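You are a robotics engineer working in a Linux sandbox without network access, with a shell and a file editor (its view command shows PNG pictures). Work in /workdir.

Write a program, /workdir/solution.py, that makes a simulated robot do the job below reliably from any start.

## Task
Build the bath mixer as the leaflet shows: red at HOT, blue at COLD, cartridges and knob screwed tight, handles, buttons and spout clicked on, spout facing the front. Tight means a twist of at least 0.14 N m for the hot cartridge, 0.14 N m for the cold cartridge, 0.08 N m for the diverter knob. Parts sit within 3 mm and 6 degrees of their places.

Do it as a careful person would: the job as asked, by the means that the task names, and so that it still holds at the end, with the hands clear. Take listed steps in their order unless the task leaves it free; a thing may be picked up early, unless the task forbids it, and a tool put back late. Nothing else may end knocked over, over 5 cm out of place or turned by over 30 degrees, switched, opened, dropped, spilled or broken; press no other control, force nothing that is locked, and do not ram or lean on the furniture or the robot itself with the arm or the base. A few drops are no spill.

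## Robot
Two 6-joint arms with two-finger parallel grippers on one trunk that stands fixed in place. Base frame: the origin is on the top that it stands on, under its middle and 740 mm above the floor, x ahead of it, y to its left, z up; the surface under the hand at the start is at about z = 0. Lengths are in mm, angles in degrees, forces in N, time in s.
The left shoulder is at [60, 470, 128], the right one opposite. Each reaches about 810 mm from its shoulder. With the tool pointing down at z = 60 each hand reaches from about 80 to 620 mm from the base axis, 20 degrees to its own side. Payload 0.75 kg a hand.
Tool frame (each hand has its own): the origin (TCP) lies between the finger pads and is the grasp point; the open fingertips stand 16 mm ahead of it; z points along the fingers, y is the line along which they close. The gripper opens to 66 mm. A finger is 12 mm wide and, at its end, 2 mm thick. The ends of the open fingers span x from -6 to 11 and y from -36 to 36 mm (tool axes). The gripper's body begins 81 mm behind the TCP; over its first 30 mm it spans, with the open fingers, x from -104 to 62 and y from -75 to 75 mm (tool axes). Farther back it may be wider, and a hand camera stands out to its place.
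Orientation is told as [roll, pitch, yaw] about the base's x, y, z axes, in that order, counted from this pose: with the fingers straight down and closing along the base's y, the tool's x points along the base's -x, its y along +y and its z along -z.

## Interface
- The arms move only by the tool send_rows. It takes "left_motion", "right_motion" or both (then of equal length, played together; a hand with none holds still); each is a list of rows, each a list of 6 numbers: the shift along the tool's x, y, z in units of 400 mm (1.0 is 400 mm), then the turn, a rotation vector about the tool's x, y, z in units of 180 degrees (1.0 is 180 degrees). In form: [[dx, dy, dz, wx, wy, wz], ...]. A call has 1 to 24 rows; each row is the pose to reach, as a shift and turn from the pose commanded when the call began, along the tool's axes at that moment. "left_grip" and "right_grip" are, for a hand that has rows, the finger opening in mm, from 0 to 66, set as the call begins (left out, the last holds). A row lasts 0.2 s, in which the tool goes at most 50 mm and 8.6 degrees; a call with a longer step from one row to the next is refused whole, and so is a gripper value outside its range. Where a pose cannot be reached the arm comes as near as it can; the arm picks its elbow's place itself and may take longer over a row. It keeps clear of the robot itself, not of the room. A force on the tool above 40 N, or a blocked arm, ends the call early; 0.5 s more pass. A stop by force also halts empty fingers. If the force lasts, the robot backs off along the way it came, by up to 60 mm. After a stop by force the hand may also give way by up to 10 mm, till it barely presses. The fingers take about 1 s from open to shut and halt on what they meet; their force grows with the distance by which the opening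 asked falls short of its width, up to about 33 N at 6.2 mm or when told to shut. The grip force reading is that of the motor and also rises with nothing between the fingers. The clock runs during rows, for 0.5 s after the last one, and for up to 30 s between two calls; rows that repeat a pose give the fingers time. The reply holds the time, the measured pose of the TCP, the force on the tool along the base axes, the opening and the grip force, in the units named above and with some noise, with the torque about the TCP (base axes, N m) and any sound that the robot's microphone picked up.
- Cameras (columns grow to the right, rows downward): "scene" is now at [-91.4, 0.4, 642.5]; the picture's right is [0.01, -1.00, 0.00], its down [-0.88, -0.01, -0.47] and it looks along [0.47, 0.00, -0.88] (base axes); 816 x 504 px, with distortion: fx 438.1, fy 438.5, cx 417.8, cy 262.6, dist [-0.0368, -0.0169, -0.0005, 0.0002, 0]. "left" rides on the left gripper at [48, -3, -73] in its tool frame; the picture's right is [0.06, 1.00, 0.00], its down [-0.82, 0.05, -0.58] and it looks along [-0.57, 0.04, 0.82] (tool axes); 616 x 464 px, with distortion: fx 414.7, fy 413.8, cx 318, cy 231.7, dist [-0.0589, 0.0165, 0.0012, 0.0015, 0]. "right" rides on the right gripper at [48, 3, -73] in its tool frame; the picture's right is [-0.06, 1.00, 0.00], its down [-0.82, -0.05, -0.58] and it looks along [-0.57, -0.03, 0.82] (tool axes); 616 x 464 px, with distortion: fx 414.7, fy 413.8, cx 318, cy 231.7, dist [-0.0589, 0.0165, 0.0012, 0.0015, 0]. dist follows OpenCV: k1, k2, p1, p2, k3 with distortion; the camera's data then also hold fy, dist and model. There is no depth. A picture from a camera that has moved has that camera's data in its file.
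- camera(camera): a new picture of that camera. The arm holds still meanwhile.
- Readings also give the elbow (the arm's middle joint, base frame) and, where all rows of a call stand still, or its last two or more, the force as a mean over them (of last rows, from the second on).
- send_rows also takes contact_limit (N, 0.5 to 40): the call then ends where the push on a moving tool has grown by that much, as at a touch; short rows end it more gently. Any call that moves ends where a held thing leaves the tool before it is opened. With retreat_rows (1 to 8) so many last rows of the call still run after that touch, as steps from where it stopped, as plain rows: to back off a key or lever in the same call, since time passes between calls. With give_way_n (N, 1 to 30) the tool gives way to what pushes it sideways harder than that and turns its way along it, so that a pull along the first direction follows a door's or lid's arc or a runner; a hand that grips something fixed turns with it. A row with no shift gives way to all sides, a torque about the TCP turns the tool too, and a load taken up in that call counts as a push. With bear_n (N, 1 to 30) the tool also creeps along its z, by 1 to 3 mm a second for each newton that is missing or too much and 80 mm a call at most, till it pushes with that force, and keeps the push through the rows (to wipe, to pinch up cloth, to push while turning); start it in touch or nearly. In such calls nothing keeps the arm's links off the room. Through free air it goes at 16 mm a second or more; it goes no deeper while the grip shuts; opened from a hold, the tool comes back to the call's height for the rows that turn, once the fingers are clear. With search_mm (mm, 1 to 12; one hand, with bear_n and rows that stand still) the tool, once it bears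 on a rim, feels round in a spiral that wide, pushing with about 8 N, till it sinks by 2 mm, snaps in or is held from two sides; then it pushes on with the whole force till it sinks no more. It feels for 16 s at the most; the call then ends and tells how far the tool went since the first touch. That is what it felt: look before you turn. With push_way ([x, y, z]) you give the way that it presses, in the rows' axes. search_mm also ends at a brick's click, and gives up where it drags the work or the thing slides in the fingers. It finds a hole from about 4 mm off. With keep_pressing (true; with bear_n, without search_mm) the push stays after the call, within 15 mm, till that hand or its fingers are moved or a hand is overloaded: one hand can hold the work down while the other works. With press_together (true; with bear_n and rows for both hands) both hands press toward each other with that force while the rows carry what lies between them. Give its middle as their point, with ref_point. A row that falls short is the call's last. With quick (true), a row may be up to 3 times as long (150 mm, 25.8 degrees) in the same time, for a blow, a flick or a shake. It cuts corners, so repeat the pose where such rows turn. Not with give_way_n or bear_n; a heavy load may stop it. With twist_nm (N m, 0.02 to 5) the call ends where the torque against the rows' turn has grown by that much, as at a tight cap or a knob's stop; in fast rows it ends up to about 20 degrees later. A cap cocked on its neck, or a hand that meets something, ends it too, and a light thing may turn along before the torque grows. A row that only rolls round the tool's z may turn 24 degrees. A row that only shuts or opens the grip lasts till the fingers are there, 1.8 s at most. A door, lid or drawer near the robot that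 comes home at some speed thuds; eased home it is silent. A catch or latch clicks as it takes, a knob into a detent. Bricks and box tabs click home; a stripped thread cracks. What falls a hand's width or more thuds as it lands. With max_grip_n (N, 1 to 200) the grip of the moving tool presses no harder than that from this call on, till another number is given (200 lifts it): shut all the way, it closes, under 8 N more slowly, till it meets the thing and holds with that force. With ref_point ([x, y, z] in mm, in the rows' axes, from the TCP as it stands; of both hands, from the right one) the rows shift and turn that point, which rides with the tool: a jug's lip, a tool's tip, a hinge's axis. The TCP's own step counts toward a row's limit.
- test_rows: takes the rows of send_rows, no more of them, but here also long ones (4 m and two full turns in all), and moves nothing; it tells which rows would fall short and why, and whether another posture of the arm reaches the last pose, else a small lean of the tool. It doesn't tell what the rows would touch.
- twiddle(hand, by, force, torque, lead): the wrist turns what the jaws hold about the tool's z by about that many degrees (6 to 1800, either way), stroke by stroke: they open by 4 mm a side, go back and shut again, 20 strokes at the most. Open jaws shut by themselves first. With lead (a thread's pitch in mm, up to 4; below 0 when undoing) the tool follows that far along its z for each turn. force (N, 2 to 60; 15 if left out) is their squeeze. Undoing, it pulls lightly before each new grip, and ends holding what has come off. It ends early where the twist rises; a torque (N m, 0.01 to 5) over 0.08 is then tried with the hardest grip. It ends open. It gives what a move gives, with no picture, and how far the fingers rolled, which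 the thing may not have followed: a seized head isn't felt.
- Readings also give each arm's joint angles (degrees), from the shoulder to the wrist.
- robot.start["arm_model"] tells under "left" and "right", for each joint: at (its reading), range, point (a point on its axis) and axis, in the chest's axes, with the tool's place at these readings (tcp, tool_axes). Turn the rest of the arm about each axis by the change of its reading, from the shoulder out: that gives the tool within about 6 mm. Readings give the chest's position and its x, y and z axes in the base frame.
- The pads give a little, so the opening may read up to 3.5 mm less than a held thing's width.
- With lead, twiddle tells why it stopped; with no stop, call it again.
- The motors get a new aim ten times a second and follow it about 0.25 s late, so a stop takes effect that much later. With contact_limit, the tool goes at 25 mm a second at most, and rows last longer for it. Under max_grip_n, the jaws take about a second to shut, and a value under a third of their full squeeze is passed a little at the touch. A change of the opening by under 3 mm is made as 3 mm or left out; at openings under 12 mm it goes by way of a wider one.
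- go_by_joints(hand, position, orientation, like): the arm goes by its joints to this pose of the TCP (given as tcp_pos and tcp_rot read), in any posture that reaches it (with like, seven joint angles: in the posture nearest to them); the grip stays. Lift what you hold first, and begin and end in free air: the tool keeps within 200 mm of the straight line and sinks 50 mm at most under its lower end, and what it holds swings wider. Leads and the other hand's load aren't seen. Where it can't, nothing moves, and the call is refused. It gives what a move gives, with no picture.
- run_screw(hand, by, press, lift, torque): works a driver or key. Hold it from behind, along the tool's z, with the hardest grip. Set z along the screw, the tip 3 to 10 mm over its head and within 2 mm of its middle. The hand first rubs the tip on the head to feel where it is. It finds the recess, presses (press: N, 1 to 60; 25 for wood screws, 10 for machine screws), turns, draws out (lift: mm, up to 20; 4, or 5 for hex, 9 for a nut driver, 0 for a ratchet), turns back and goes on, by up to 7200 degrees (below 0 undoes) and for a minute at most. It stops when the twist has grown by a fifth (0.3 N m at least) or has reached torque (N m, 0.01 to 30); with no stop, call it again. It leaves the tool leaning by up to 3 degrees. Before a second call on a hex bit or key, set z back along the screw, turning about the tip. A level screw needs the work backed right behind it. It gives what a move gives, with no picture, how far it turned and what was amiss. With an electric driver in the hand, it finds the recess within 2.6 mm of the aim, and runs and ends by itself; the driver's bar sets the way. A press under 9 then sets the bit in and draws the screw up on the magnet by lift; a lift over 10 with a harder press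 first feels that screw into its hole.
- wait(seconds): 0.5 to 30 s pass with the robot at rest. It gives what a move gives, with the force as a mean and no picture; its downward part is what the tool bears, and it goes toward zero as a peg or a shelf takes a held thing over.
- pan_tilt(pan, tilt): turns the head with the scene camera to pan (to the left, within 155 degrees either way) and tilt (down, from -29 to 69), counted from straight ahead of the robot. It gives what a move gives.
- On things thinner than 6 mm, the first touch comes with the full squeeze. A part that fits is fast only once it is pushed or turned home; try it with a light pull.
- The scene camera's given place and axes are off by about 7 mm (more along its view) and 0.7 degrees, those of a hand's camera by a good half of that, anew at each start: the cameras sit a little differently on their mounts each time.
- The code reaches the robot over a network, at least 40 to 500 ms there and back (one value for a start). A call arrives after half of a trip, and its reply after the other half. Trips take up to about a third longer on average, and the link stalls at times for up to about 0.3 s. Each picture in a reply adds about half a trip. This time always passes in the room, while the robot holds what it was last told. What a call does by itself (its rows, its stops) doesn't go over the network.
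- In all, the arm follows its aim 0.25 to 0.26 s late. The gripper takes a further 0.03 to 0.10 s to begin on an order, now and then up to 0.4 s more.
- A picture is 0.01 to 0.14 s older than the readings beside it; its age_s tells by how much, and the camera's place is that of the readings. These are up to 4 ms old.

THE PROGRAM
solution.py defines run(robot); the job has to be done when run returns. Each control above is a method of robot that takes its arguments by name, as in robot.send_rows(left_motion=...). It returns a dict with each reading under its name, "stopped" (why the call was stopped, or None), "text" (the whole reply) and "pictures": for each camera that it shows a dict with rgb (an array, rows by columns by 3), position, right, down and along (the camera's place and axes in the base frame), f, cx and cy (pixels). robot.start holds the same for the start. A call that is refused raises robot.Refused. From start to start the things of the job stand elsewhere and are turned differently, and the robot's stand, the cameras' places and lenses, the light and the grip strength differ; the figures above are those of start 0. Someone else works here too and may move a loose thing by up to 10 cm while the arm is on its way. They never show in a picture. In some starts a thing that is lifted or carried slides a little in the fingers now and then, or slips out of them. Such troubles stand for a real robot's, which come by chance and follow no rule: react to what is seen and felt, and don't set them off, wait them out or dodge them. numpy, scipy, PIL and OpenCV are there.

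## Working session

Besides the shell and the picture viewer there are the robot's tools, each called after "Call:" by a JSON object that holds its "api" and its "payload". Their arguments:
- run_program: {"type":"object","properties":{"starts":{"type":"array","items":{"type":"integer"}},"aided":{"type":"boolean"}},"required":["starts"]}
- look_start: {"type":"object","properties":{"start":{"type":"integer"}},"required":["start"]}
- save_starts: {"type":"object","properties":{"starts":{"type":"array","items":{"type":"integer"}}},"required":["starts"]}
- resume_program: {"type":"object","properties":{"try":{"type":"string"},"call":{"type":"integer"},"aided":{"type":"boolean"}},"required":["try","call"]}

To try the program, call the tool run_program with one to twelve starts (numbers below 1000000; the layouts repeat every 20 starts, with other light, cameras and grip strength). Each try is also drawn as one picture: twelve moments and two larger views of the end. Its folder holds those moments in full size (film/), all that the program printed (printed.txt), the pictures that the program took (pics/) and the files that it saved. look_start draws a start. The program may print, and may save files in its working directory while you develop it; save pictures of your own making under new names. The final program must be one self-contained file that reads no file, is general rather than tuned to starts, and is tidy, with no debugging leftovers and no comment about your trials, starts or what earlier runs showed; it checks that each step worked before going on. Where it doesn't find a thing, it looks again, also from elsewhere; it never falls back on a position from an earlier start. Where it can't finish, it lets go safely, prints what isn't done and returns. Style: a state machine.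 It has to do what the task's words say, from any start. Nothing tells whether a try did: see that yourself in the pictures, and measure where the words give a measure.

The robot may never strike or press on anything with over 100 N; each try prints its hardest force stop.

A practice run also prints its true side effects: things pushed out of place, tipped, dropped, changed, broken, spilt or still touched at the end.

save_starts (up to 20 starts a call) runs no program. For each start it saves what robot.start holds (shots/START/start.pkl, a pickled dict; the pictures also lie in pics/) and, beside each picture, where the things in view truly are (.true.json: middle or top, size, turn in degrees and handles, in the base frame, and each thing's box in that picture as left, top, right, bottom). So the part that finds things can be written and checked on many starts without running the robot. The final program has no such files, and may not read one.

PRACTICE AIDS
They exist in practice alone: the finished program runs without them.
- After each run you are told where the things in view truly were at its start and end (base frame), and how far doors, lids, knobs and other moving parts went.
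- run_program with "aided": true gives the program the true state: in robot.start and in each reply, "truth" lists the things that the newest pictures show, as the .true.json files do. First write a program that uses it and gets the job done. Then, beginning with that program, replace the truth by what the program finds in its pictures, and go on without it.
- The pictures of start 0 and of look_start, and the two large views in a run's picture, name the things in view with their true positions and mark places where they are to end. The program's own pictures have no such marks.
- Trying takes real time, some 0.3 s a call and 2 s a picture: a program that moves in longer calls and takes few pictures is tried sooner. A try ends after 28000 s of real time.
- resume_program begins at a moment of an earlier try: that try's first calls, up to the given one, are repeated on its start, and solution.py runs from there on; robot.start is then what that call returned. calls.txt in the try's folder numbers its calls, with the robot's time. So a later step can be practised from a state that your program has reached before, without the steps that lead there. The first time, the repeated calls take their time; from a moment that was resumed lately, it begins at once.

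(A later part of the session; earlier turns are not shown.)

```bash
cd /workdir/dev; sed -n 1,300p src/70_job*
```

```text
# ---------------------------------------------------------------- the job

class State(Enum):
    SURVEY = auto()         # find the body and the leaflet with the head camera
    CALIBRATE = auto()      # learn each arm's errors from pictures of the body
    SEARCH = auto()         # find the loose things with the head camera
    SCOUT = auto()          # look for a missing part with the hand cameras
    CHOOSE = auto()         # take the next step of the leaflet, a part and a plan for it
    APPROACH = auto()       # go over the part and find it with the hand camera
    GRASP = auto()
    CARRY = auto()
    SET_DOWN = auto()       # stand it on the table for the other arm or another grip
    NEST = auto()           # stand the spout in its block
    INSERT = auto()
    SCREW = auto()
    PRESS = auto()          # press it home in the grip
    PUSH = auto()           # press it home with the fingertips
    CHECK = auto()          # let go and see that the part is home
    FINISH = auto()
    END = auto()


class Trouble(Exception):
    """Something did not work; the state tells where to go on."""

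    def __init__(self, what, state):
        super().__init__(what)
        self.state = state


HEAD_VIEWS = ((0, 58), (25, 55), (-25, 55), (0, 45), (55, 62), (-55, 62), (0, 69))
MOST_TROUBLES = 10          # in one step
SCREW_GRIP = 15             # N; the jaws slip on a part before its thread can come to harm
MOST_PUSH = 32              # N


class Job:
    def __init__(self, robot):
        self.robot = robot
        self.arms = [Arm(robot, "left"), Arm(robot, "right")]
        self.table = Table([arm.chain.shoulder for arm in self.arms])
        self.planner = Planner(self.table, self.arms)
        self.steps = LEAFLET
        self.plan = None
        self.held = None            # the pose of the thing in the hand, in the tool's frame
        self.fast = False           # this step's part is screwed tight or has clicked
        self.parked = set()
        self.troubles = 0

    def run(self, state=State.SURVEY):
        while state is not State.END:
            #D state = dev_state(self, state)
            try:
                state = getattr(self, state.name.lower())()
            except (Trouble, self.robot.Refused) as trouble:
                print(f"{self.step.name if self.step else 'end'}: {trouble}")
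                self.troubles += 1
                state = getattr(trouble, "state", State.SEARCH)
                if self.troubles > MOST_TROUBLES:
                    state = State.FINISH if self.troubles < MOST_TROUBLES + 4 else State.END
        undone = [step.name for step in self.steps if step not in self.table.mounted]
        print("Not done: " + ", ".join(undone) if undone else "The mixer is built.")

    @property
    def step(self):
        return next((step for step in self.steps if step not in self.table.mounted), None)

    @property
    def arm(self):
        return self.plan.arm

    @property
    def thing(self):
        return self.plan.thing

    def candidates(self):
        """The loose parts that may do for this step, the likeliest first."""
        step = self.step
        side = self.table.body.R[:, 1] * np.sign(step.at[1])
        things = [thing for thing in self.table.all_of(step.shape) if thing.colour != -step.colour or not step.colour]
        return sorted(things, key=lambda thing: (-abs(thing.colour), -thing.moves, -thing.redness * step.colour,
                                                 -thing.pose.p @ side))

    # ---- getting about

    def travel(self, arm, goal):
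        """Takes an arm to a pose, after the other one has made way."""
        for other in self.arms:
            if other is not arm:
                self.park(other)
        self.parked.discard(arm)
        self.go(arm, goal)

    def go(self, arm, goal):
        carrying = self.held is not None and arm is self.arm
        load = self.held(self.thing.shape.hull) if carrying else None
        solids = self.table.solids() + [solid for other in self.arms if other is not arm for solid in other.solids()]
        legs = route(arm, goal, solids, load)
        if legs is None:
            arm.move(aloft(arm, arm.tool, min(arm.tool.p[2] + 40, 260)))
            raise Trouble("no free way for the arm", State.SEARCH)
        for leg in legs:
            if not arm.follow(leg, 32 if carrying else 44):
                stop = arm.reply["stopped"]
                #D dev_reply(arm)
                self.feel_held()
                raise Trouble(f"the arm was {stop}", State.SEARCH)

    def park(self, arm):
        if arm not in self.parked:
            side = np.sign(arm.chain.shoulder[1])
            self.go(arm, Pose(arm.chain.shoulder + [110, 190 * side, 110], rotation(60 * side * Z) @ DOWN))
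            self.parked.add(arm)

    # ---- looking

    def head_views(self):
        """Pictures of the head camera from one direction after another, set right by the body in them."""
        for arm in self.arms:
            self.park(arm)
        for pan, tilt in HEAD_VIEWS:
            self.robot.pan_tilt(pan=pan, tilt=tilt)
            view = View(self.robot.camera(camera="scene")["pictures"]["scene"])
            view.screens = [solid for arm in self.arms for solid in arm.solids()]
            fit = find_body(view, self.table.assembly_outline)
            #D dev('head', fit.pose.p, fit.pose.yaw, fit.support, fit.count)
            if fit.support > 0.4:
                moved = norm((fit.pose.p - self.table.body.p)[:2]) > 14
                if moved or abs(wrap(fit.pose.yaw - self.table.body.yaw)) > 3:
                    self.table.body = Pose.upright(fit.pose.p * [1, 1, 0], fit.pose.yaw)
                view.pose = view.pose.shifted(self.table.body.p - fit.pose.p)
                yield view

    def sight_body(self, view):
        """The body as a hand's picture shows it, level, and true at the place of this step."""
        body, outline = self.table.body, self.table.assembly_outline
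        at = np.array([*self.step.at, self.step.entry])
        for doubt in (1, 3):
            fit = fit_body(view, outline, body, doubt, view.screens)
            fit = refine(view, outline, fit.pose, 3 * doubt, 0.3 * doubt, view.screens, (2,), body)
            #D dev('body', fit.pose(at) - body(at), wrap(fit.pose.yaw - body.yaw), fit.support, fit.count)
            if fit.support > 0.38 and fit.count > 40:
                seen = Pose.upright(fit.pose(at), fit.pose.yaw) @ Pose(-at)
                self.table.body = Pose(seen.p * [1, 1, 0], seen.R)
                return seen
        self.arm.move(self.arm.tool.shifted(self.clearance() * Z), 10)
        raise Trouble("the body is not where it was", State.SEARCH)

    def clearance(self):
        """How far the hand has to go up for its part to be clear of the place of this step."""
        return 0 if self.held is None else max(self.plan.step.over + HOVER - (self.arm.tool @ self.held).p[2], 0)

    def sight_held(self, margin=0.1):
        """Measures how the thing lies in the hand. Gives the picture."""
        arm, shape = self.arm, self.thing.shape
        self.feel_held()
        view = arm.look()
        pose, view.pose = view.pose, arm.camera(arm.errors)
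        screens = [solid.at(arm.tool.inv()) for solid in self.table.assembly()[1:] + [
            block.solids[0] for block in self.table.all_of(*NESTS)] if solid.distance(view.eye[None])[0] > 0]
        kept = judged(view, shape, refine(view, shape.outline, self.held, 0.3, 0.3, screens, (2,)))
        searches = (((-3, 0, 3), (-5, 0, 5), 6), ((-8, -4, 0, 4, 8), range(-24, 25, 8), 10))
        for slides, pitches, reach in (((0,), (0,), 4),) if shape is SPOUT else searches:
            guesses = [self.held.turned(rotation(pitch * Y), PAD_MIDDLE * Z).shifted(slide * Z)
                       for slide in slides for pitch in pitches]
            slack = ((2, 1, 2), (0.5, 1, 1)) if shape is SPOUT else ((3, 1, 4), (1, 3, 3))
            seen = fit_thing(view, shape, guesses, reach, screens, *slack, level=False, keep=6)
            #D dev('held', seen.pose.p - self.held.p, rotation_vector(seen.pose.R @ self.held.R.T), seen.support, kept.support, seen.score, seen.redness, arm.gap)
            if seen.evidence > max(0.4, kept.evidence + margin):
                self.held, kept = seen.pose, seen
            if kept.support > 0.55:
                break
            margin = 0.15
        self.thing.note_colour(kept.redness)
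        view.pose, view.screens = pose, shape.at(arm.tool @ self.held)
        return view

    def sight_target(self):
        """Looks at the held part and at its place. Gives the tool's pose that sets it there."""
        plan = self.plan
        yaw = plan.target.yaw - self.table.body.yaw
        body = self.sight_body(self.sight_held())
        plan.target = body @ Pose.upright([*plan.step.at, plan.step.rest], yaw)
        return plan.target @ self.held.inv()

    # ---- handling

    def feel_held(self):
        """Raises a trouble if the thing has left the hand."""
        if self.held is None:
            return
        if self.arm.reply["stopped"]:
            self.arm.pause()
        if self.arm.gap < self.thing.shape.width - 7:
            over_place = self.plan.step is self.step and norm((self.arm.tool.p - self.plan.target.p)[:2]) < 20
            self.held, self.table.carried, self.table.spilt = None, [], True
            raise Trouble("the part slipped out of the hand", State.CHECK if over_place else State.SEARCH)

    def take(self, thing, grip):
        """Goes down on a thing that the hand stands over, and grips it."""
        arm, tool = self.arm, thing.pose @ grip
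        arm.settle(backed_off(arm, thing, tool), 2, 6, 2)
        arm.move(tool @ Pose(-4 * Z), 12)
        arm.settle(tool)
        #D dev('at grasp', (tool.inv() @ arm.tool).p)
        arm.shut()
        #D dev('grip', arm.gap, arm.reply[arm.side + '_gripper_force'])
        if not -6 < arm.gap - thing.shape.width < 5:
            gap = arm.gap
            self.let_go(thing.pose)
            raise Trouble(f"the jaws closed to {gap:.0f} mm", State.CHOOSE)
        self.held = arm.tool.inv() @ thing.pose
        self.held.p[1] = grip.inv().p[1]
        self.table.loose.remove(thing)
        self.table.carried = [thing]

    def let_go(self, pose):
        """Leaves the thing at that pose and draws the hand back."""
        arm, thing = self.arm, self.thing
        arm.relax()
        arm.open(thing.shape.width + 14)
        thing.pose, self.held, self.table.carried = pose, None, []
        if thing not in self.table.loose:
            self.table.loose.append(thing)
        arm.move(backed_off(arm, thing, arm.tool), 12)

    def lower(self, tool, touch=None):
        """Lowers the tool to that pose or till it bears lightly; it lines up over the height touch first."""
        arm = self.arm

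        def height():
            return arm.tool.p[2] - tool.p[2]

        if touch is not None:
            if height() > touch + HOVER + 6:
                arm.move(tool.shifted((touch + HOVER + 2) * Z), 8)
            for _ in range(6):
                if height() < touch + (7 if norm((arm.tool.p - tool.p)[:2]) < 0.5 else 3):
                    break
                arm.creep(arm.tool.toward(tool.shifted((height() - 3) * Z), 0.8))
            #D dev('lined up', arm.tool.p - tool.p - touch * Z)
        excess = 0.0
        while height() > 0.5 and excess < 9:
            before, down = height(), min(height() + 1.5, 11 - excess)
            if not arm.creep(tool.shifted((before - down) * Z)):
                break
            excess = max(excess + down - (before - height()), 0)
            #D dev('lowered', arm.tool.p - tool.p, excess, arm.push)
        self.feel_held()

    def press_down(self):
        """Pushes ever harder, till the part clicks or the push is as hard as it may be."""
        arm = self.arm
        for _ in range(9):
            if self.clicked() or arm.push > (MOST_PUSH if self.step.clicks else 12):
                break
            if not arm.creep(arm.tool.shifted(-6 * Z)):
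                break
            #D dev('press', arm.tool.p - (self.plan.target @ self.plan.grip).p, arm.reply[arm.side + '_wrist_force'], arm.gap, arm.sounds)
        self.fast = self.clicked()

    def clicked(self):
        return self.step.clicks and "snap" in self.arm.sounds

    def regrip(self, tool, roll):
        """Opens, rolls back to that angle about the axis of the tool at this pose, and grips again."""
        arm = self.arm
        arm.open(self.step.shape.width + 13)
        arm.roll(roll - arm.q[5])
        axis = tool(PAD_MIDDLE * Z)
        tool = arm.actual(np.r_[arm.joints(tool)[:5], roll])
        arm.settle(tool.shifted(axis - tool(PAD_MIDDLE * Z)), 1.2, 2.2, 3)
        arm.shut(SCREW_GRIP)

    def tighten(self, friction):
        """Turns on in small steps. Tells whether the twist has grown to what is wanted."""
        arm = self.arm
        for _ in range(14):
            if arm.twist - friction >= self.step.twist or arm.aim[5] > 168:
                break
            arm.roll(3)
            #D dev('tighten', arm.q[5], arm.twist, friction, arm.gap)
        return arm.twist - friction >= self.step.twist

    # ---- the states

    def survey(self):
        for view in self.head_views():
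            leaflet = find_leaflet(view)
            self.table.leaflet = leaflet_solids(leaflet) if leaflet else []
            return State.CALIBRATE
        raise Trouble("the mixer body is not in sight", State.SURVEY)

    def calibrate(self):
        body = self.table.body
        for arm in self.arms:
            arm.sightings = []
            out = (body.p - arm.chain.shoulder) * [1, 1, 0]
            radius = min(norm(out) - 70, 460)
            for back, height, turn, doubt in ((0, 200, 0, 5), (120, 170, 15, 2)):
```

```bash
cd /workdir/dev; sed -n 301,560p src/70_job*
```

```text
                place = arm.chain.shoulder * [1, 1, 0] + unit(out) * (radius - back) + height * Z
                self.travel(arm, Pose(place, rotation((heading(out) + turn) * Z) @ DOWN))
                fit = fit_body(arm.look(), self.table.assembly_outline, body, doubt)
                #D dev('calibrate', fit.pose.p - body.p, fit.support, fit.count)
                if fit.support < 0.45:
                    raise Trouble("the hand camera does not find the body", State.SURVEY)
                arm.calibrate(fit, body)
        return State.SEARCH

    def search(self):
        if not all(arm.sightings for arm in self.arms):
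            return State.SURVEY
        for count, view in enumerate(self.head_views()):
            self.table.confirm(view)
            self.table.survey(view)
            #D dev_table(self)
            enough = self.held is not None or self.candidates()
            if enough and (count >= 2 or not any(self.table.missing(shape) for shape in STOCK)):
                break
        self.feel_held()
        return State.CHOOSE if self.held is not None or self.candidates() else State.SCOUT

    def scout(self):
        self.table.refuted = []
        for arm in self.arms:
            out = heading(self.table.body.p - arm.chain.shoulder)
            inward = -np.sign(arm.chain.shoulder[1])
            for turn, radius in ((0, 440), (22, 330), (-22, 440), (-48, 340), (0, 220)):
                bearing = rotation((out + turn * inward) * Z)
                self.travel(arm, Pose(arm.chain.shoulder * [1, 1, 0] + bearing @ [radius, 0, 210], bearing @ DOWN))
                self.table.survey(arm.look(), [self.step.shape])
                #D dev_table(self)
                if self.candidates():
                    return State.CHOOSE
        self.table.spilt = True
        self.troubles += 3
        raise Trouble("the part is not in sight", State.SEARCH)

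    def choose(self):
        step = self.step
        if step is None:
            return State.FINISH
        if self.held is not None:
            self.plan_for_held()
            return State.CARRY
        if not self.candidates():
            return State.SEARCH
        self.plan_for(self.candidates()[0])
        return State.APPROACH

    def plan_for(self, thing):
        plan = self.planner.mounting(self.step, thing)
        if plan is None:
            self.forget(thing)
            raise Trouble("no hand can take the part", State.SEARCH)
        self.plan = plan
        #D dev_plan(self)

    def plan_for_held(self):
        arm, thing, step, grip = self.arm, self.thing, self.step, self.held.inv()
        wanted = thing.colour != -step.colour or not step.colour
        plan = self.planner.fitting(arm, thing, grip, step) if wanted and thing.pose.tilt < 20 else None
        plan = plan or self.planner.relay(arm, thing, grip, self.planner.finishes(step, thing, False))
        if plan is None:
            raise Trouble("no place for the part in the hand", State.SEARCH)
        self.plan = plan
        #D dev_plan(self)

    def forget(self, thing):
        self.table.loose.remove(thing)
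        self.table.refuted.append(thing)

    def approach(self):
        arm, thing = self.arm, self.thing
        self.travel(arm, overlook(arm, thing, self.plan.grip))
        arm.open(opening(thing.shape))
        view = arm.look()
        if not self.table.update(view, thing, 22):
            self.forget(thing)
            raise Trouble("the part is not where it was", State.SEARCH)
        if thing not in self.candidates()[:1]:
            return State.CHOOSE
        self.plan_for(thing)
        return State.GRASP if self.arm is arm else State.APPROACH

    def grasp(self):
        arm, thing, grip = self.arm, self.thing, self.plan.grip
        self.travel(arm, backed_off(arm, thing, thing.pose @ grip))
        if not self.table.update(arm.look(), thing, 6):
            raise Trouble("the part is not under the hand", State.APPROACH)
        if thing not in self.candidates():
            return State.CHOOSE
        lift = self.planner.lift(thing)
        self.take(thing, grip)
        arm.move(arm.tool.shifted(lift * Z), 12)
        self.sight_held(-0.05)
        return State.CARRY

    def carry(self):
        slid = self.plan.grip @ self.held
        if (norm(slid.p) > 3.5 or norm(rotation_vector(slid.R)) > 5
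                or self.plan.step is self.step and self.thing.colour == -self.step.colour != 0):
            self.plan_for_held()
        arm, plan = self.arm, self.plan
        step = plan.step
        height = step.over - step.rest + HOVER if step else self.planner.lift(Thing(self.thing.shape, plan.target)) + 7
        self.travel(arm, aloft(arm, plan.target.shifted(height * Z) @ self.held.inv(), 0))
        return State.NEST if step is NESTING else State.INSERT if step else State.SET_DOWN

    def set_down(self):
        target = self.plan.target
        self.sight_held()
        self.lower(target.shifted(-1.5 * Z) @ self.held.inv(), 1.5)
        self.thing.moves += 1
        self.let_go(Pose((self.arm.tool @ self.held).p * [1, 1, 0] + target.p * Z, target.R))
        return State.CHOOSE if self.troubles <= MOST_TROUBLES else State.FINISH

    def nest(self):
        arm, block = self.arm, self.table.all_of(SPOUT_BLOCK)[0]
        depth, yaw = NESTING.entry - NESTING.rest, self.plan.target.yaw - block.pose.yaw
        # Past the hole, the camera sees it between the fingers.
        arm.move(aloft(arm, arm.tool.shifted(10 * Z + 26 * unit(arm.tool.R[:, 0] * [1, 1, 0])), 0), 12)
        if not self.table.update(self.sight_held(), block, 15, 0.3):
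            raise Trouble("the block is not where it was", State.SEARCH)
        target = block.pose @ Pose.upright([*NESTING.at, NESTING.rest], yaw)
        tool = target @ self.held.inv()
        above = tool.shifted((depth + HOVER) * Z)
        arm.settle(above, 1.5, 4, 2)
        self.lower(tool, depth)
        if arm.tool.p[2] - tool.p[2] > 6:
            arm.seek()
            #D dev_reply(arm)
            self.lower(tool)
        if arm.tool.p[2] - tool.p[2] > 8:
            arm.relax()
            arm.move(above, 10)
            raise Trouble("the spout does not go into its block", State.NEST)
        self.let_go(target.shifted((NESTING.home - NESTING.rest) * Z))
        return State.CHOOSE

    def insert(self):
        arm, step = self.arm, self.plan.step
        depth, self.fast, arm.sounds = step.entry - step.rest, False, ""
        for _ in range(3):
            tool = self.sight_target()
            above = tool.shifted((step.over + HOVER - step.rest) * Z)
            if norm((above.p - arm.tool.p)[:2]) < 4 and norm(rotation_vector(above.R @ arm.tool.R.T)) < 3:
                break
            if not arm.reaches(above) or not arm.reaches(tool):
                raise Trouble("the place is out of reach in this grip", State.CHOOSE)
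            arm.settle(above, 1.5, 4, 2)
        self.lower(tool, depth)
        for last in (False, True):
            tool = self.sight_target()
            short = arm.tool.p[2] - tool.p[2]
            #D dev('inserted', arm.tool.p - tool.p, arm.sounds)
            if short < 2.6 or self.clicked() or last and short < depth - 8:
                break
            if last:
                arm.relax()
                arm.move(arm.tool.shifted(self.clearance() * Z), 10)
                raise Trouble(f"the part stopped {short:.0f} mm short", State.INSERT)
            arm.seek()
            #D dev_reply(arm)
            self.lower(tool)
        return State.SCREW if step.twist else State.PRESS if step.clicks else State.CHECK

    def screw(self):
        arm, step, shape = self.arm, self.step, self.step.shape
        start, turned, frictions = self.plan.target @ self.plan.grip, 0.0, []
        arm.relax()
        arm.shut(SCREW_GRIP)
        while turned < (step.rest - step.home) / step.pitch * 360 + 700 and arm.gap > shape.width - 5:
            before = arm.q[5]
            free = arm.roll(140 - arm.aim[5], twist_nm=0.12)
            turned += arm.q[5] - before
            #D dev('stroke', turned, arm.twist, arm.tool.p - start.p, arm.gap, arm.reply['stopped'] and 'stopped')
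            if free:
                frictions.append(arm.twist)
            elif self.tighten(float(np.clip(np.median(frictions or [0]), 0, 0.08))):
                self.fast = True
                break
            sunk = min(turned / 360 * step.pitch, self.plan.target.p[2] - step.home)
            back = shape.period * ((arm.q[5] + 165) // shape.period)
            self.regrip(start.shifted(-(sunk + 0.5) * Z), arm.q[5] - back)
        self.plan.target = Pose.upright(self.plan.target.p, (arm.tool @ self.held).yaw)
        return State.CHECK

    def press(self):
        self.press_down()
        return State.CHECK

    def push(self):
        arm, thing = self.arm, self.thing
        gap, height = thing.shape.crown
        arm.open(gap)
        self.lower(thing.pose.shifted((height - thing.shape.tips) * Z) @ self.plan.grip, 0)
        self.press_down()
        return State.CHECK

    def check(self):
        arm, step, thing, shape = self.arm, self.step, self.thing, self.step.shape
        self.let_go(self.plan.target)
        view = arm.look()
        view.screens = thing.solids
        body = self.sight_body(view)
        home = Pose.upright(body([*step.at, step.home]), thing.pose.yaw)
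        seen = sight_on_body(view, step, home, self.table.assembly())
        #D dev('check', seen and seen.pose.p - home.p, seen and wrap(seen.pose.yaw - body.yaw, shape.period or 1), seen and seen.support, seen and seen.score, seen and seen.redness, self.fast)
        if seen is None:
            self.table.loose.remove(thing)
            self.table.spilt = True
            raise Trouble("the part is not on the body", State.SEARCH)
        thing.pose = self.plan.target = seen.pose
        thing.moves += 1
        aside, high = norm((seen.pose.p - home.p)[:2]), seen.pose.p[2] - home.p[2]
        askew = abs(wrap(seen.pose.yaw - body.yaw, shape.period)) if step.clicks and shape.period else 0
        if aside > 2.6 or askew > 5 or high > max(step.entry - step.home - 2, 3):
            raise Trouble(f"the part is {aside:.0f} mm aside, {high:.0f} mm high, {askew:.0f} degrees askew",
                          State.CHOOSE)
        if step.twist and (high > 3 or not self.fast):
            self.take(thing, self.plan.grip)
            raise Trouble("the part is not screwed home", State.SCREW)
        if not self.fast and (step.clicks or high > 2.6):
            raise Trouble("the part is not pressed home", State.PUSH if shape.crown else State.CHOOSE)
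        self.table.loose.remove(thing)
        self.table.mounted[step] = Thing(shape, Pose.upright([*step.at, step.home], seen.pose.yaw - body.yaw))
        self.troubles = 0
        print(f"{step.name}: mounted")
        return State.CHOOSE

    def finish(self):
        if self.held is not None:
            self.arm.move(self.arm.tool.shifted(self.planner.lift(self.thing) * Z), 10)
            self.plan = Plan(self.arm, self.thing, self.held.inv(), self.thing.pose, 0)     # back where it was
            return State.CARRY
        for arm in self.arms:
            self.park(arm)
        return State.END


def sight_on_body(view, step, home, screens):
    """The part of a step where it has been let go, at its home or above it; None if it is not there."""
    rises = np.arange(0, step.entry - step.home + 3, 3)
    if step.shape is SEAT:
        # A seat at home is too deep to be seen well, but it blackens the bore and leaves the rim bright.
        top = Pose.upright(home((PORT_TOP - step.home) * Z), heading(home.p - view.eye))
        far_rim = top(corners(24, 13.5, 0, -60)[:9])
        if np.sum(view.match("black", far_rim)) < 2.5:
            return Thing(SEAT, home) if np.sum(view.match("black", top(corners(12, 6, -2)))) > 9 else None
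        rises = rises[rises > 14]
    reach, shift = (6, (4, 4, 1)) if step.shape in (COLLAR, SEAT) else (2, (0.7, 0.7, 4))
    seen = fit_thing(view, step.shape, [home.shifted(rise * Z) for rise in rises], reach, screens, shift)
    return seen if seen.support > 0.4 else None


def run(robot):
    Job(robot).run()
```

```bash
cd /workdir/dev; cat src/30_body* src/35_parts* src/36_finding*
```

```text
# ---------------------------------------------------------------- the mixer body
# Its frame lies on the table under the middle of the plate, with x to the back and y to HOT.

PLATE = Box(Pose([0, 0, 11]), (72.5, 150, 11))
PLATE_TOP, PORT_TOP = 22.0, 78.0
PORTS = {"hot": (-12.5, 90.0), "hub": (-12.5, 0.0), "cold": (-12.5, -90.0)}
DIVERTER, DIVERTER_TOP, STUD_TOP = (42.5, 0.0), 69.0, 83.0
BODY_SOLIDS = [Rod.post(20.9, 22, PORT_TOP, *at) for at in PORTS.values()] + [
    Rod([-12.5, -90, 44], [-12.5, 90, 44], 13), Rod([-12.5, 0, 46], [42.5, 0, 46], 9),
    Rod.post(12, 30, DIVERTER_TOP, *DIVERTER)]


def label_corners(side):
    return np.array([[-66.5, 68 * side, 22.2], [-48.5, 68 * side, 22.2],
                     [-48.5, 112.1 * side, 22.2], [-66.5, 112.1 * side, 22.2]])


def body_outline(eye):
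    curves = [circle(12, DIVERTER_TOP, 24, *DIVERTER),
              flanks(Rod.post(2.9, 71, STUD_TOP - 1, *DIVERTER), eye, 4)]
    for name, at in PORTS.items():
        curves += [circle(20.8, PORT_TOP, 40, *at), circle(12, PORT_TOP, 24, *at)]
        if name != "hub":
            curves += [circle(27, 25.8, 40, *at), circle(21.15, 58, 48, *at), circle(21.15, 64, 48, *at),
                       polygon(label_corners(np.sign(at[1])), 7)]
    rounding = 3.3
    for out, along, far, long, count in ((X, Y, 72.5, 150, 28), (-X, Y, 72.5, 150, 28),
                                         (Y, X, 150, 72.5, 14), (-Y, X, 150, 72.5, 14)):
        if eye @ out < far - 10:
            middle = out * (far - rounding) + Z * (22 - rounding)
            edge = flanks(Rod(middle - along * long * 1.2, middle + along * long * 1.2, rounding), eye, count)
            curves.append(edge[edge[:, :3] @ out > far - rounding])
    bores = [circle(10.5, PORT_TOP - 1.5, 24, *at) for at in PORTS.values()]
    return np.vstack([seen_past(np.vstack(curves), BODY_SOLIDS, eye)] + bores)


def fit_body(view, outline, body, doubt, screens=()):
    """Fits the body in a hand's picture; doubt is by how many degrees the hand may be off."""
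    along = view.pose.R[:, 2]
    spread = np.linspace(-doubt, doubt, 2 * int(doubt / 2) + 1) if doubt >= 2 else [0]
    guesses = [body.turned(rotation(spin * along), view.eye).shifted(3 * depth * along)
               for spin in spread for depth in spread]
    fits = [refine(view, outline, guess, 3 * doubt, doubt, screens, (7, 5, 3, 2), body, view.eye)
            for guess in search(view, outline, guesses, 10 + 14 * doubt, screens, 2.0, 2)]
    best = max(fits, key=lambda fit: fit.support, default=Fit(body))
    return refine(view, outline, best.pose, 10 * doubt, 3 * doubt, screens, (2,), body)


def find_body(view, outline):
    """Finds the body in the head's picture, from a red and a blue patch as far apart as its labels."""
    guesses = []
    for hot in view.on_level(view.patches("red"), 22):
        for cold in view.on_level(view.patches("blue"), 22):
            if abs(norm(hot - cold) - 180) < 35:
                front = Pose.upright((hot + cold) / 2 * [1, 1, 0], heading(hot - cold) - 90)
                guesses += [(front @ Pose.upright([57.5, 0, 0], turn)) for turn in (-3, 0, 3)]
    plate = np.array([[x, y, 22] for x in (-35, 30, 60) for y in (-135, -45, 45, 135)])
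    guesses = [guess for guess in guesses if np.sum(view.match("table", guess(plate))) < 5]
    fits = [refine(view, outline, guess, (30, 30, 7), (0.5, 0.5, 5), view.screens, (4, 3, 2, 1.5))
            for guess in search(view, outline, guesses, 16, view.screens, keep=3)]
    return max(fits, key=lambda fit: fit.support * fit.count, default=Fit(Pose()))
# ---------------------------------------------------------------- the loose things
# A thing's frame lies at the foot of its axis, with z up as it is mounted.

RED, BLUE = 1, -1


@dataclass(eq=False)
class Shape:
    """What a thing looks like and how it is held."""
    name: str
    height: float
    radius: float
    solids: list
    edges: list                 # curves that are fixed on it
    rounds: list                # rods, with their end radius, whose flanks show
    paints: dict                # for each of its paints, points that have it
    marked: np.ndarray = None   # points that are red or blue
    period: float = 0.0         # turned by this angle it looks the same; 0 if it is round
    width: float = 0.0          # between the jaws
    tips: float = 0.0           # how high on it the fingertips are
    seat: float = 3.4           # where along the tool's x its axis lies
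    jaws: float = 0.0           # the tool's yaw on it, give or take the period
    crown: tuple = ()           # the opening and the height at which fingertips can push it down
    fallen: tuple = ()          # rotation vectors that tip it into the other ways it can lie

    def outline(self, eye):
        curves = self.edges + [flanks(rod, eye, max(2, int(rod.length / 4)), end_r) for rod, end_r in self.rounds]
        return seen_past(np.vstack(curves), self.solids, eye)

    def at(self, pose):
        return [solid.at(pose) for solid in self.solids]

    @cached_property
    def hull(self):
        return np.vstack([solid.skin() for solid in self.solids])

    @cached_property
    def span(self):
        return float(np.ptp(self.hull, axis=0).max())

    def resting(self, R, level=0.0):
        """Its pose over the origin when it lies on that level with these axes."""
        return Pose(Z * (level - (self.hull @ R.T)[:, 2].min()), R)


def spokes(points):
    return [(Rod(a * [0.42, 0.42, 1], a, 3.6), 5.25) for a in points]


def bend(x, z, r, start):
    a = np.radians(start + np.linspace(0, 90, 5))
    return np.c_[x + r * np.cos(a), 0 * a, z + r * np.sin(a)]


def slab(name, length, width, height, posts=(), holes=()):
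    """A wooden block."""
    top = np.array([[1, 1, 0], [-1, 1, 0], [-1, -1, 0], [1, -1, 0]]) * [length / 2, width / 2, 0] + height * Z
    solid = Box(Pose(height / 2 * Z), (length / 2 - 0.8, width / 2 - 0.8, height / 2 - 0.8))
    margins = [[x, y, height] for x in np.linspace(-0.42, 0.42, 7) * length for y in (-0.36 * width, 0.36 * width)]
    edges = [polygon(top, 14), polygon(top * [1, 1, 0], 10)] + list(holes)
    edges += [circle(post.r, post.b[2], 12, *post.b[:2]) for post in posts]
    return Shape(name, height, length / 2, [solid, *posts], edges, [(post, None) for post in posts],
                 {"wood": np.array(margins)}, period=360 if posts else 180)


SEAT = Shape("valve seat", 12, 10, [Rod.post(9.65, 0, 12)],
             [circle(9.75, 12, 32), circle(9.75, 0.4, 32), circle(4.9, 12, 16)], [(Rod.post(9.75, 0, 12), None)],
             {"black": corners(8, 6, 8)}, width=19.5, tips=6, fallen=(90 * Y,))
SHROUD = Shape("shroud", 28, 21, [Rod.post(20.4, 0, 28)],
               [circle(20.7, 28, 48), circle(5.1, 28, 20), circle(21, 0.5, 24), circle(21, 22.1, 24)],
               [(Rod.post(21, 0, 28), None)],
               {"chrome": np.vstack([corners(8, 11, 28), corners(12, 17, 28)])}, width=42, tips=12,
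               crown=(22, 28), fallen=(90 * Y, 180 * Y))
COLLAR = Shape("collar", 11, 19.5, [Rod(a, a + 11 * Z, 4.2) for a in corners(20, 15, 0)],
               [circle(19.3, 10.5, 48), circle(19.5, 0.3, 32), circle(12.1, 11, 24), circle(10.6, 9.5, 24)], [],
               {"brass": corners(12, 15.5, 9)}, width=39, tips=4)
KNOB = Shape("diverter knob", 29, 14, [Rod.post(13.1, 18, 29), Rod.post(7, 0, 18)],
             [polygon(corners(12, 13.75, 29), 3, 0.2), polygon(corners(12, 13.75, 18), 3, 0.2)], [],
             {"white": np.vstack([corners(4, 3, 26), corners(8, 9, 26)])},
             period=30, width=27, tips=17, seat=0, jaws=15, fallen=(68 * Y, 90 * Y, 180 * Y))
CARTRIDGE = Shape("cartridge", 58, 14,
                  [Rod.post(11.9, 17, 31), Rod.post(3.9, 31, 57), Rod.post(13.1, 12, 17), Rod.post(9.7, 0, 12)],
                  [polygon(corners(6, 13.85, 31, 30), 7), polygon(corners(6, 13.85, 17.1, 30), 4),
                   circle(13.25, 12, 32), circle(2.8, 58, 8)]
                  + [line(a, a + 14 * Z, 2, 0.3) for a in corners(6, 13.85, 17, 30)], [(Rod.post(4, 31, 56), None)],
                  {"brass": np.vstack([corners(8, 8, 27), [[0, 0, 38], [0, 0, 48]]])}, corners(24, 13.3, 14),
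                  period=60, width=24, tips=21, seat=0, jaws=30, fallen=(90 * Y,))
HANDLE = Shape("handle", 27, 29,
               [Rod.post(10.8, 0, 27)] + [Rod(s.a, s.b * [1.1, 1.1, 1], 3.6) for s, _ in spokes(corners(4, 26, 19.6))],
               [circle(10.9, 27, 40), circle(5.5, 27, 20), circle(11.5, 1.3, 24), circle(11.5, 8, 24)]
               + [line(a - b, a + b, 3, 0) for a, b in zip(corners(4, 28.6, 20.5), corners(4, 1.3, 0, 90))],
               spokes(corners(4, 26, 19.6)),
               {"chrome": np.vstack([corners(4, r, 22) for r in (15, 19, 23)] + [corners(4, 8.3, 27, 45)])},
               corners(24, 11.5, 4.5), period=90, width=22, tips=12, seat=3.9, jaws=45, crown=(13, 27))
BUTTON = Shape("button", 17, 10.5, [Rod.post(10, 7, 16), Rod.post(4.5, 0, 7)],
               [circle(10.5, 15.5, 32), circle(9, 17, 16), circle(10.5, 7, 32)], [(Rod.post(10.5, 7, 15.5), None)],
               {"coloured": np.vstack([corners(3, 2, 14), corners(6, 6, 14)])}, corners(6, 5, 14),
               width=21, tips=9, crown=(6, 17))

PIPE = np.vstack([[0, 0, 34.5], bend(-26.3, 70.7, 26.6, 0), bend(-70.8, 82.8, 14.4, 90), [-85, 0, 67]])
SPOUT = Shape("spout", 108, 30,
              [Rod(a, b, 10.3) for a, b in zip(PIPE, PIPE[1:])] + [Rod.post(14.5, 22, 30.5), Rod.post(9.4, 0, 35)],
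              [circle(15, 22, 32), circle(15, 30.5, 32), circle(11.2, 34.6, 24), circle(11, 67, 24, -85),
               circle(10.1, 6.2, 24), circle(10.1, 8.8, 24)],
              [(Rod(a, b, 11), None) for a, b in zip(PIPE, PIPE[1:])] + [(Rod.post(9.8, 2, 22), None)],
              {"chrome": np.vstack([PIPE[1:9], line(*PIPE[0:2], 4)[:, :3], line(*PIPE[5:7], 4)[:, :3]]),
               "brass": np.vstack([corners(3, 3, z) for z in (2, 12, 16)])},
              period=360, width=22, tips=40, jaws=180, crown=(24, 33), fallen=(92 * X, -92 * X))

CARTRIDGE_BLOCK = slab("cartridge block", 200, 60, 18)
SPOUT_BLOCK = slab("spout block", 130, 70, 27, [Rod.post(9, 27, 72, -46)], [circle(10.5, 27, 32, 42)])
NESTS = {CARTRIDGE_BLOCK: {CARTRIDGE: 6, BUTTON: 11}, SPOUT_BLOCK: {SPOUT: 5}}     # how high parts stand in them
SPOUT_NEST = Pose([42, 0, 5])
STOCK = {CARTRIDGE_BLOCK: 1, SPOUT_BLOCK: 1, SPOUT: 1, CARTRIDGE: 2, BUTTON: 2, COLLAR: 1, KNOB: 1,
         SEAT: 2, SHROUD: 2, HANDLE: 2}


@dataclass(eq=False)
class Thing:
    shape: Shape
    pose: Pose
    score: float = 0.0          # how well it matched the picture, from 0 to 1
    support: float = 0.0        # the share of its outline that lay on edges
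    redness: float = 0.0        # above 0 if it looks marked red, below if blue
    colour: int = 0             # RED or BLUE once a hand camera has seen the mark
    moves: int = 0              # how often it has been set down on the way

    def note_colour(self, redness):
        self.redness = redness
        if abs(redness) > 0.1:
            self.colour = RED if redness > 0 else BLUE

    @property
    def evidence(self):
        return self.support + min(abs(self.redness), 0.3) / 2

    @property
    def solids(self):
        return self.shape.at(self.pose)

    @property
    def middle(self):
        return self.pose((self.shape.hull.min(0) + self.shape.hull.max(0)) / 2)
# ---------------------------------------------------------------- finding things in a picture

def judged(view, shape, fit, screens=()):
    """The thing that a fit stands for, scored by its edges and by those paints that can be seen."""
    matches = [view.match(paint, seen_past(fit.pose(points), screens, view.eye))
               for paint, points in shape.paints.items()]
    shares = [match.mean() for match in matches if len(match) > 2]
    shown = min(1.0, fit.count / len(outline_at(view, shape.outline, fit.pose)) / 0.55)
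    thing = Thing(shape, fit.pose, shown * fit.support * float(np.mean(shares or [0])), shown * fit.support)
    if shape.marked is not None:
        marks = fit.pose(shape.marked)
        thing.redness = float(np.sum(view.match("red", marks) - view.match("blue", marks))) / len(marks)
    return thing


def fit_thing(view, shape, guesses, reach, screens=(), shift=(6, 6, 2), turn=(0.7, 0.7, 8), level=True, keep=3):
    """The best fit of a thing within reach, in mm, of the guessed poses."""
    pixels = max(reach * view.scale(guesses[0].p), 3)
    fits = [refine(view, shape.outline, guess, shift, turn, screens, (4, 3, 2))
            for guess in search(view, shape.outline, guesses, pixels, screens, keep=keep, level=level)]
    return max((judged(view, shape, fit, screens) for fit in fits), default=Thing(shape, guesses[0]),
               key=lambda thing: thing.score + thing.evidence)


def spot(view, shape, paint, lies, levels, screens, most=10):
    """Fits of a shape wherever one of its paints shows.

    lies are the axes that it may have, apart from its yaw. levels gives, for points, the level
    that it would rest on there, or nan where it cannot be.
    """
    core, size = shape.paints[paint].mean(0), np.ptp(shape.paints[paint], axis=0).max() / 2
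    pixels = view.peaks(paint, 0.55 * min(size, 25) * view.scale(view.on_level(view.centre, 0)[0]))
    points = view.on_level(pixels, shape.resting(lies[0])(core)[2])
    seeds = np.c_[points + levels(points)[:, None] * Z, pixels, levels(points)]
    seeds = seen_past(seeds[np.isfinite(seeds[:, 5])], screens, view.eye)
    yaw_step = min(15, 350 / np.linalg.norm(shape.hull - core, axis=1).max())
    found = []
    while len(seeds) and len(found) < most:
        guesses = []
        for R in lies:
            for yaw in np.arange(0, (shape.period if abs(R[2, 2]) > 0.99 else 360) or 1, yaw_step):
                pose = shape.resting(rotation(yaw * Z) @ R, seeds[0, 5])
                guesses.append(pose.shifted(view.on_level(seeds[0, 3:5], pose(core)[2])[0] - pose(core)))
        found.append(fit_thing(view, shape, guesses, 5 + 0.6 * size, screens))
        seeds = seeds[np.linalg.norm(seeds[:, :3] - seeds[0, :3], axis=1) > 6 + size / 2]
    return found


def leaflet_solids(pose):
    board = Pose([67, 0, 132.5], rotation(26.8 * Y))
    return [Box(board, (3, 210, 149)).at(pose), Box(Pose([140, 0, 80]), (53, 210, 80)).at(pose)]


def find_leaflet(view):
    """The middle of the leaflet's lower edge: white above it, the table in front and beside it."""
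    board = np.array([[0.5 * z, y, z] for z in (5, 14) for y in np.linspace(-200, 200, 9)]
                     + [[0.5 * z, y, z] for z in (30, 50) for y in (-200, 200)])
    around = np.array([[x, y, 0] for x in (-8, -20) for y in np.linspace(-200, 200, 9)]
                      + [[x, y, 0] for x in (0, -10) for y in (-225, 225)])
    places = np.mgrid[300:800:6, -500:500:8, 0:1].reshape(3, -1).T
    best = 0.6, None
    for yaw in range(-30, 31, 3):
        score = sum(view.sample(paint, places[:, None] + Pose.upright([0, 0, 0], yaw)(points)).mean(1)
                    for paint, points in (("white", board), ("table", around))) / 2
        if score.max() > best[0]:
            best = score.max(), Pose.upright(places[score.argmax()], yaw)
    return best[1]
```

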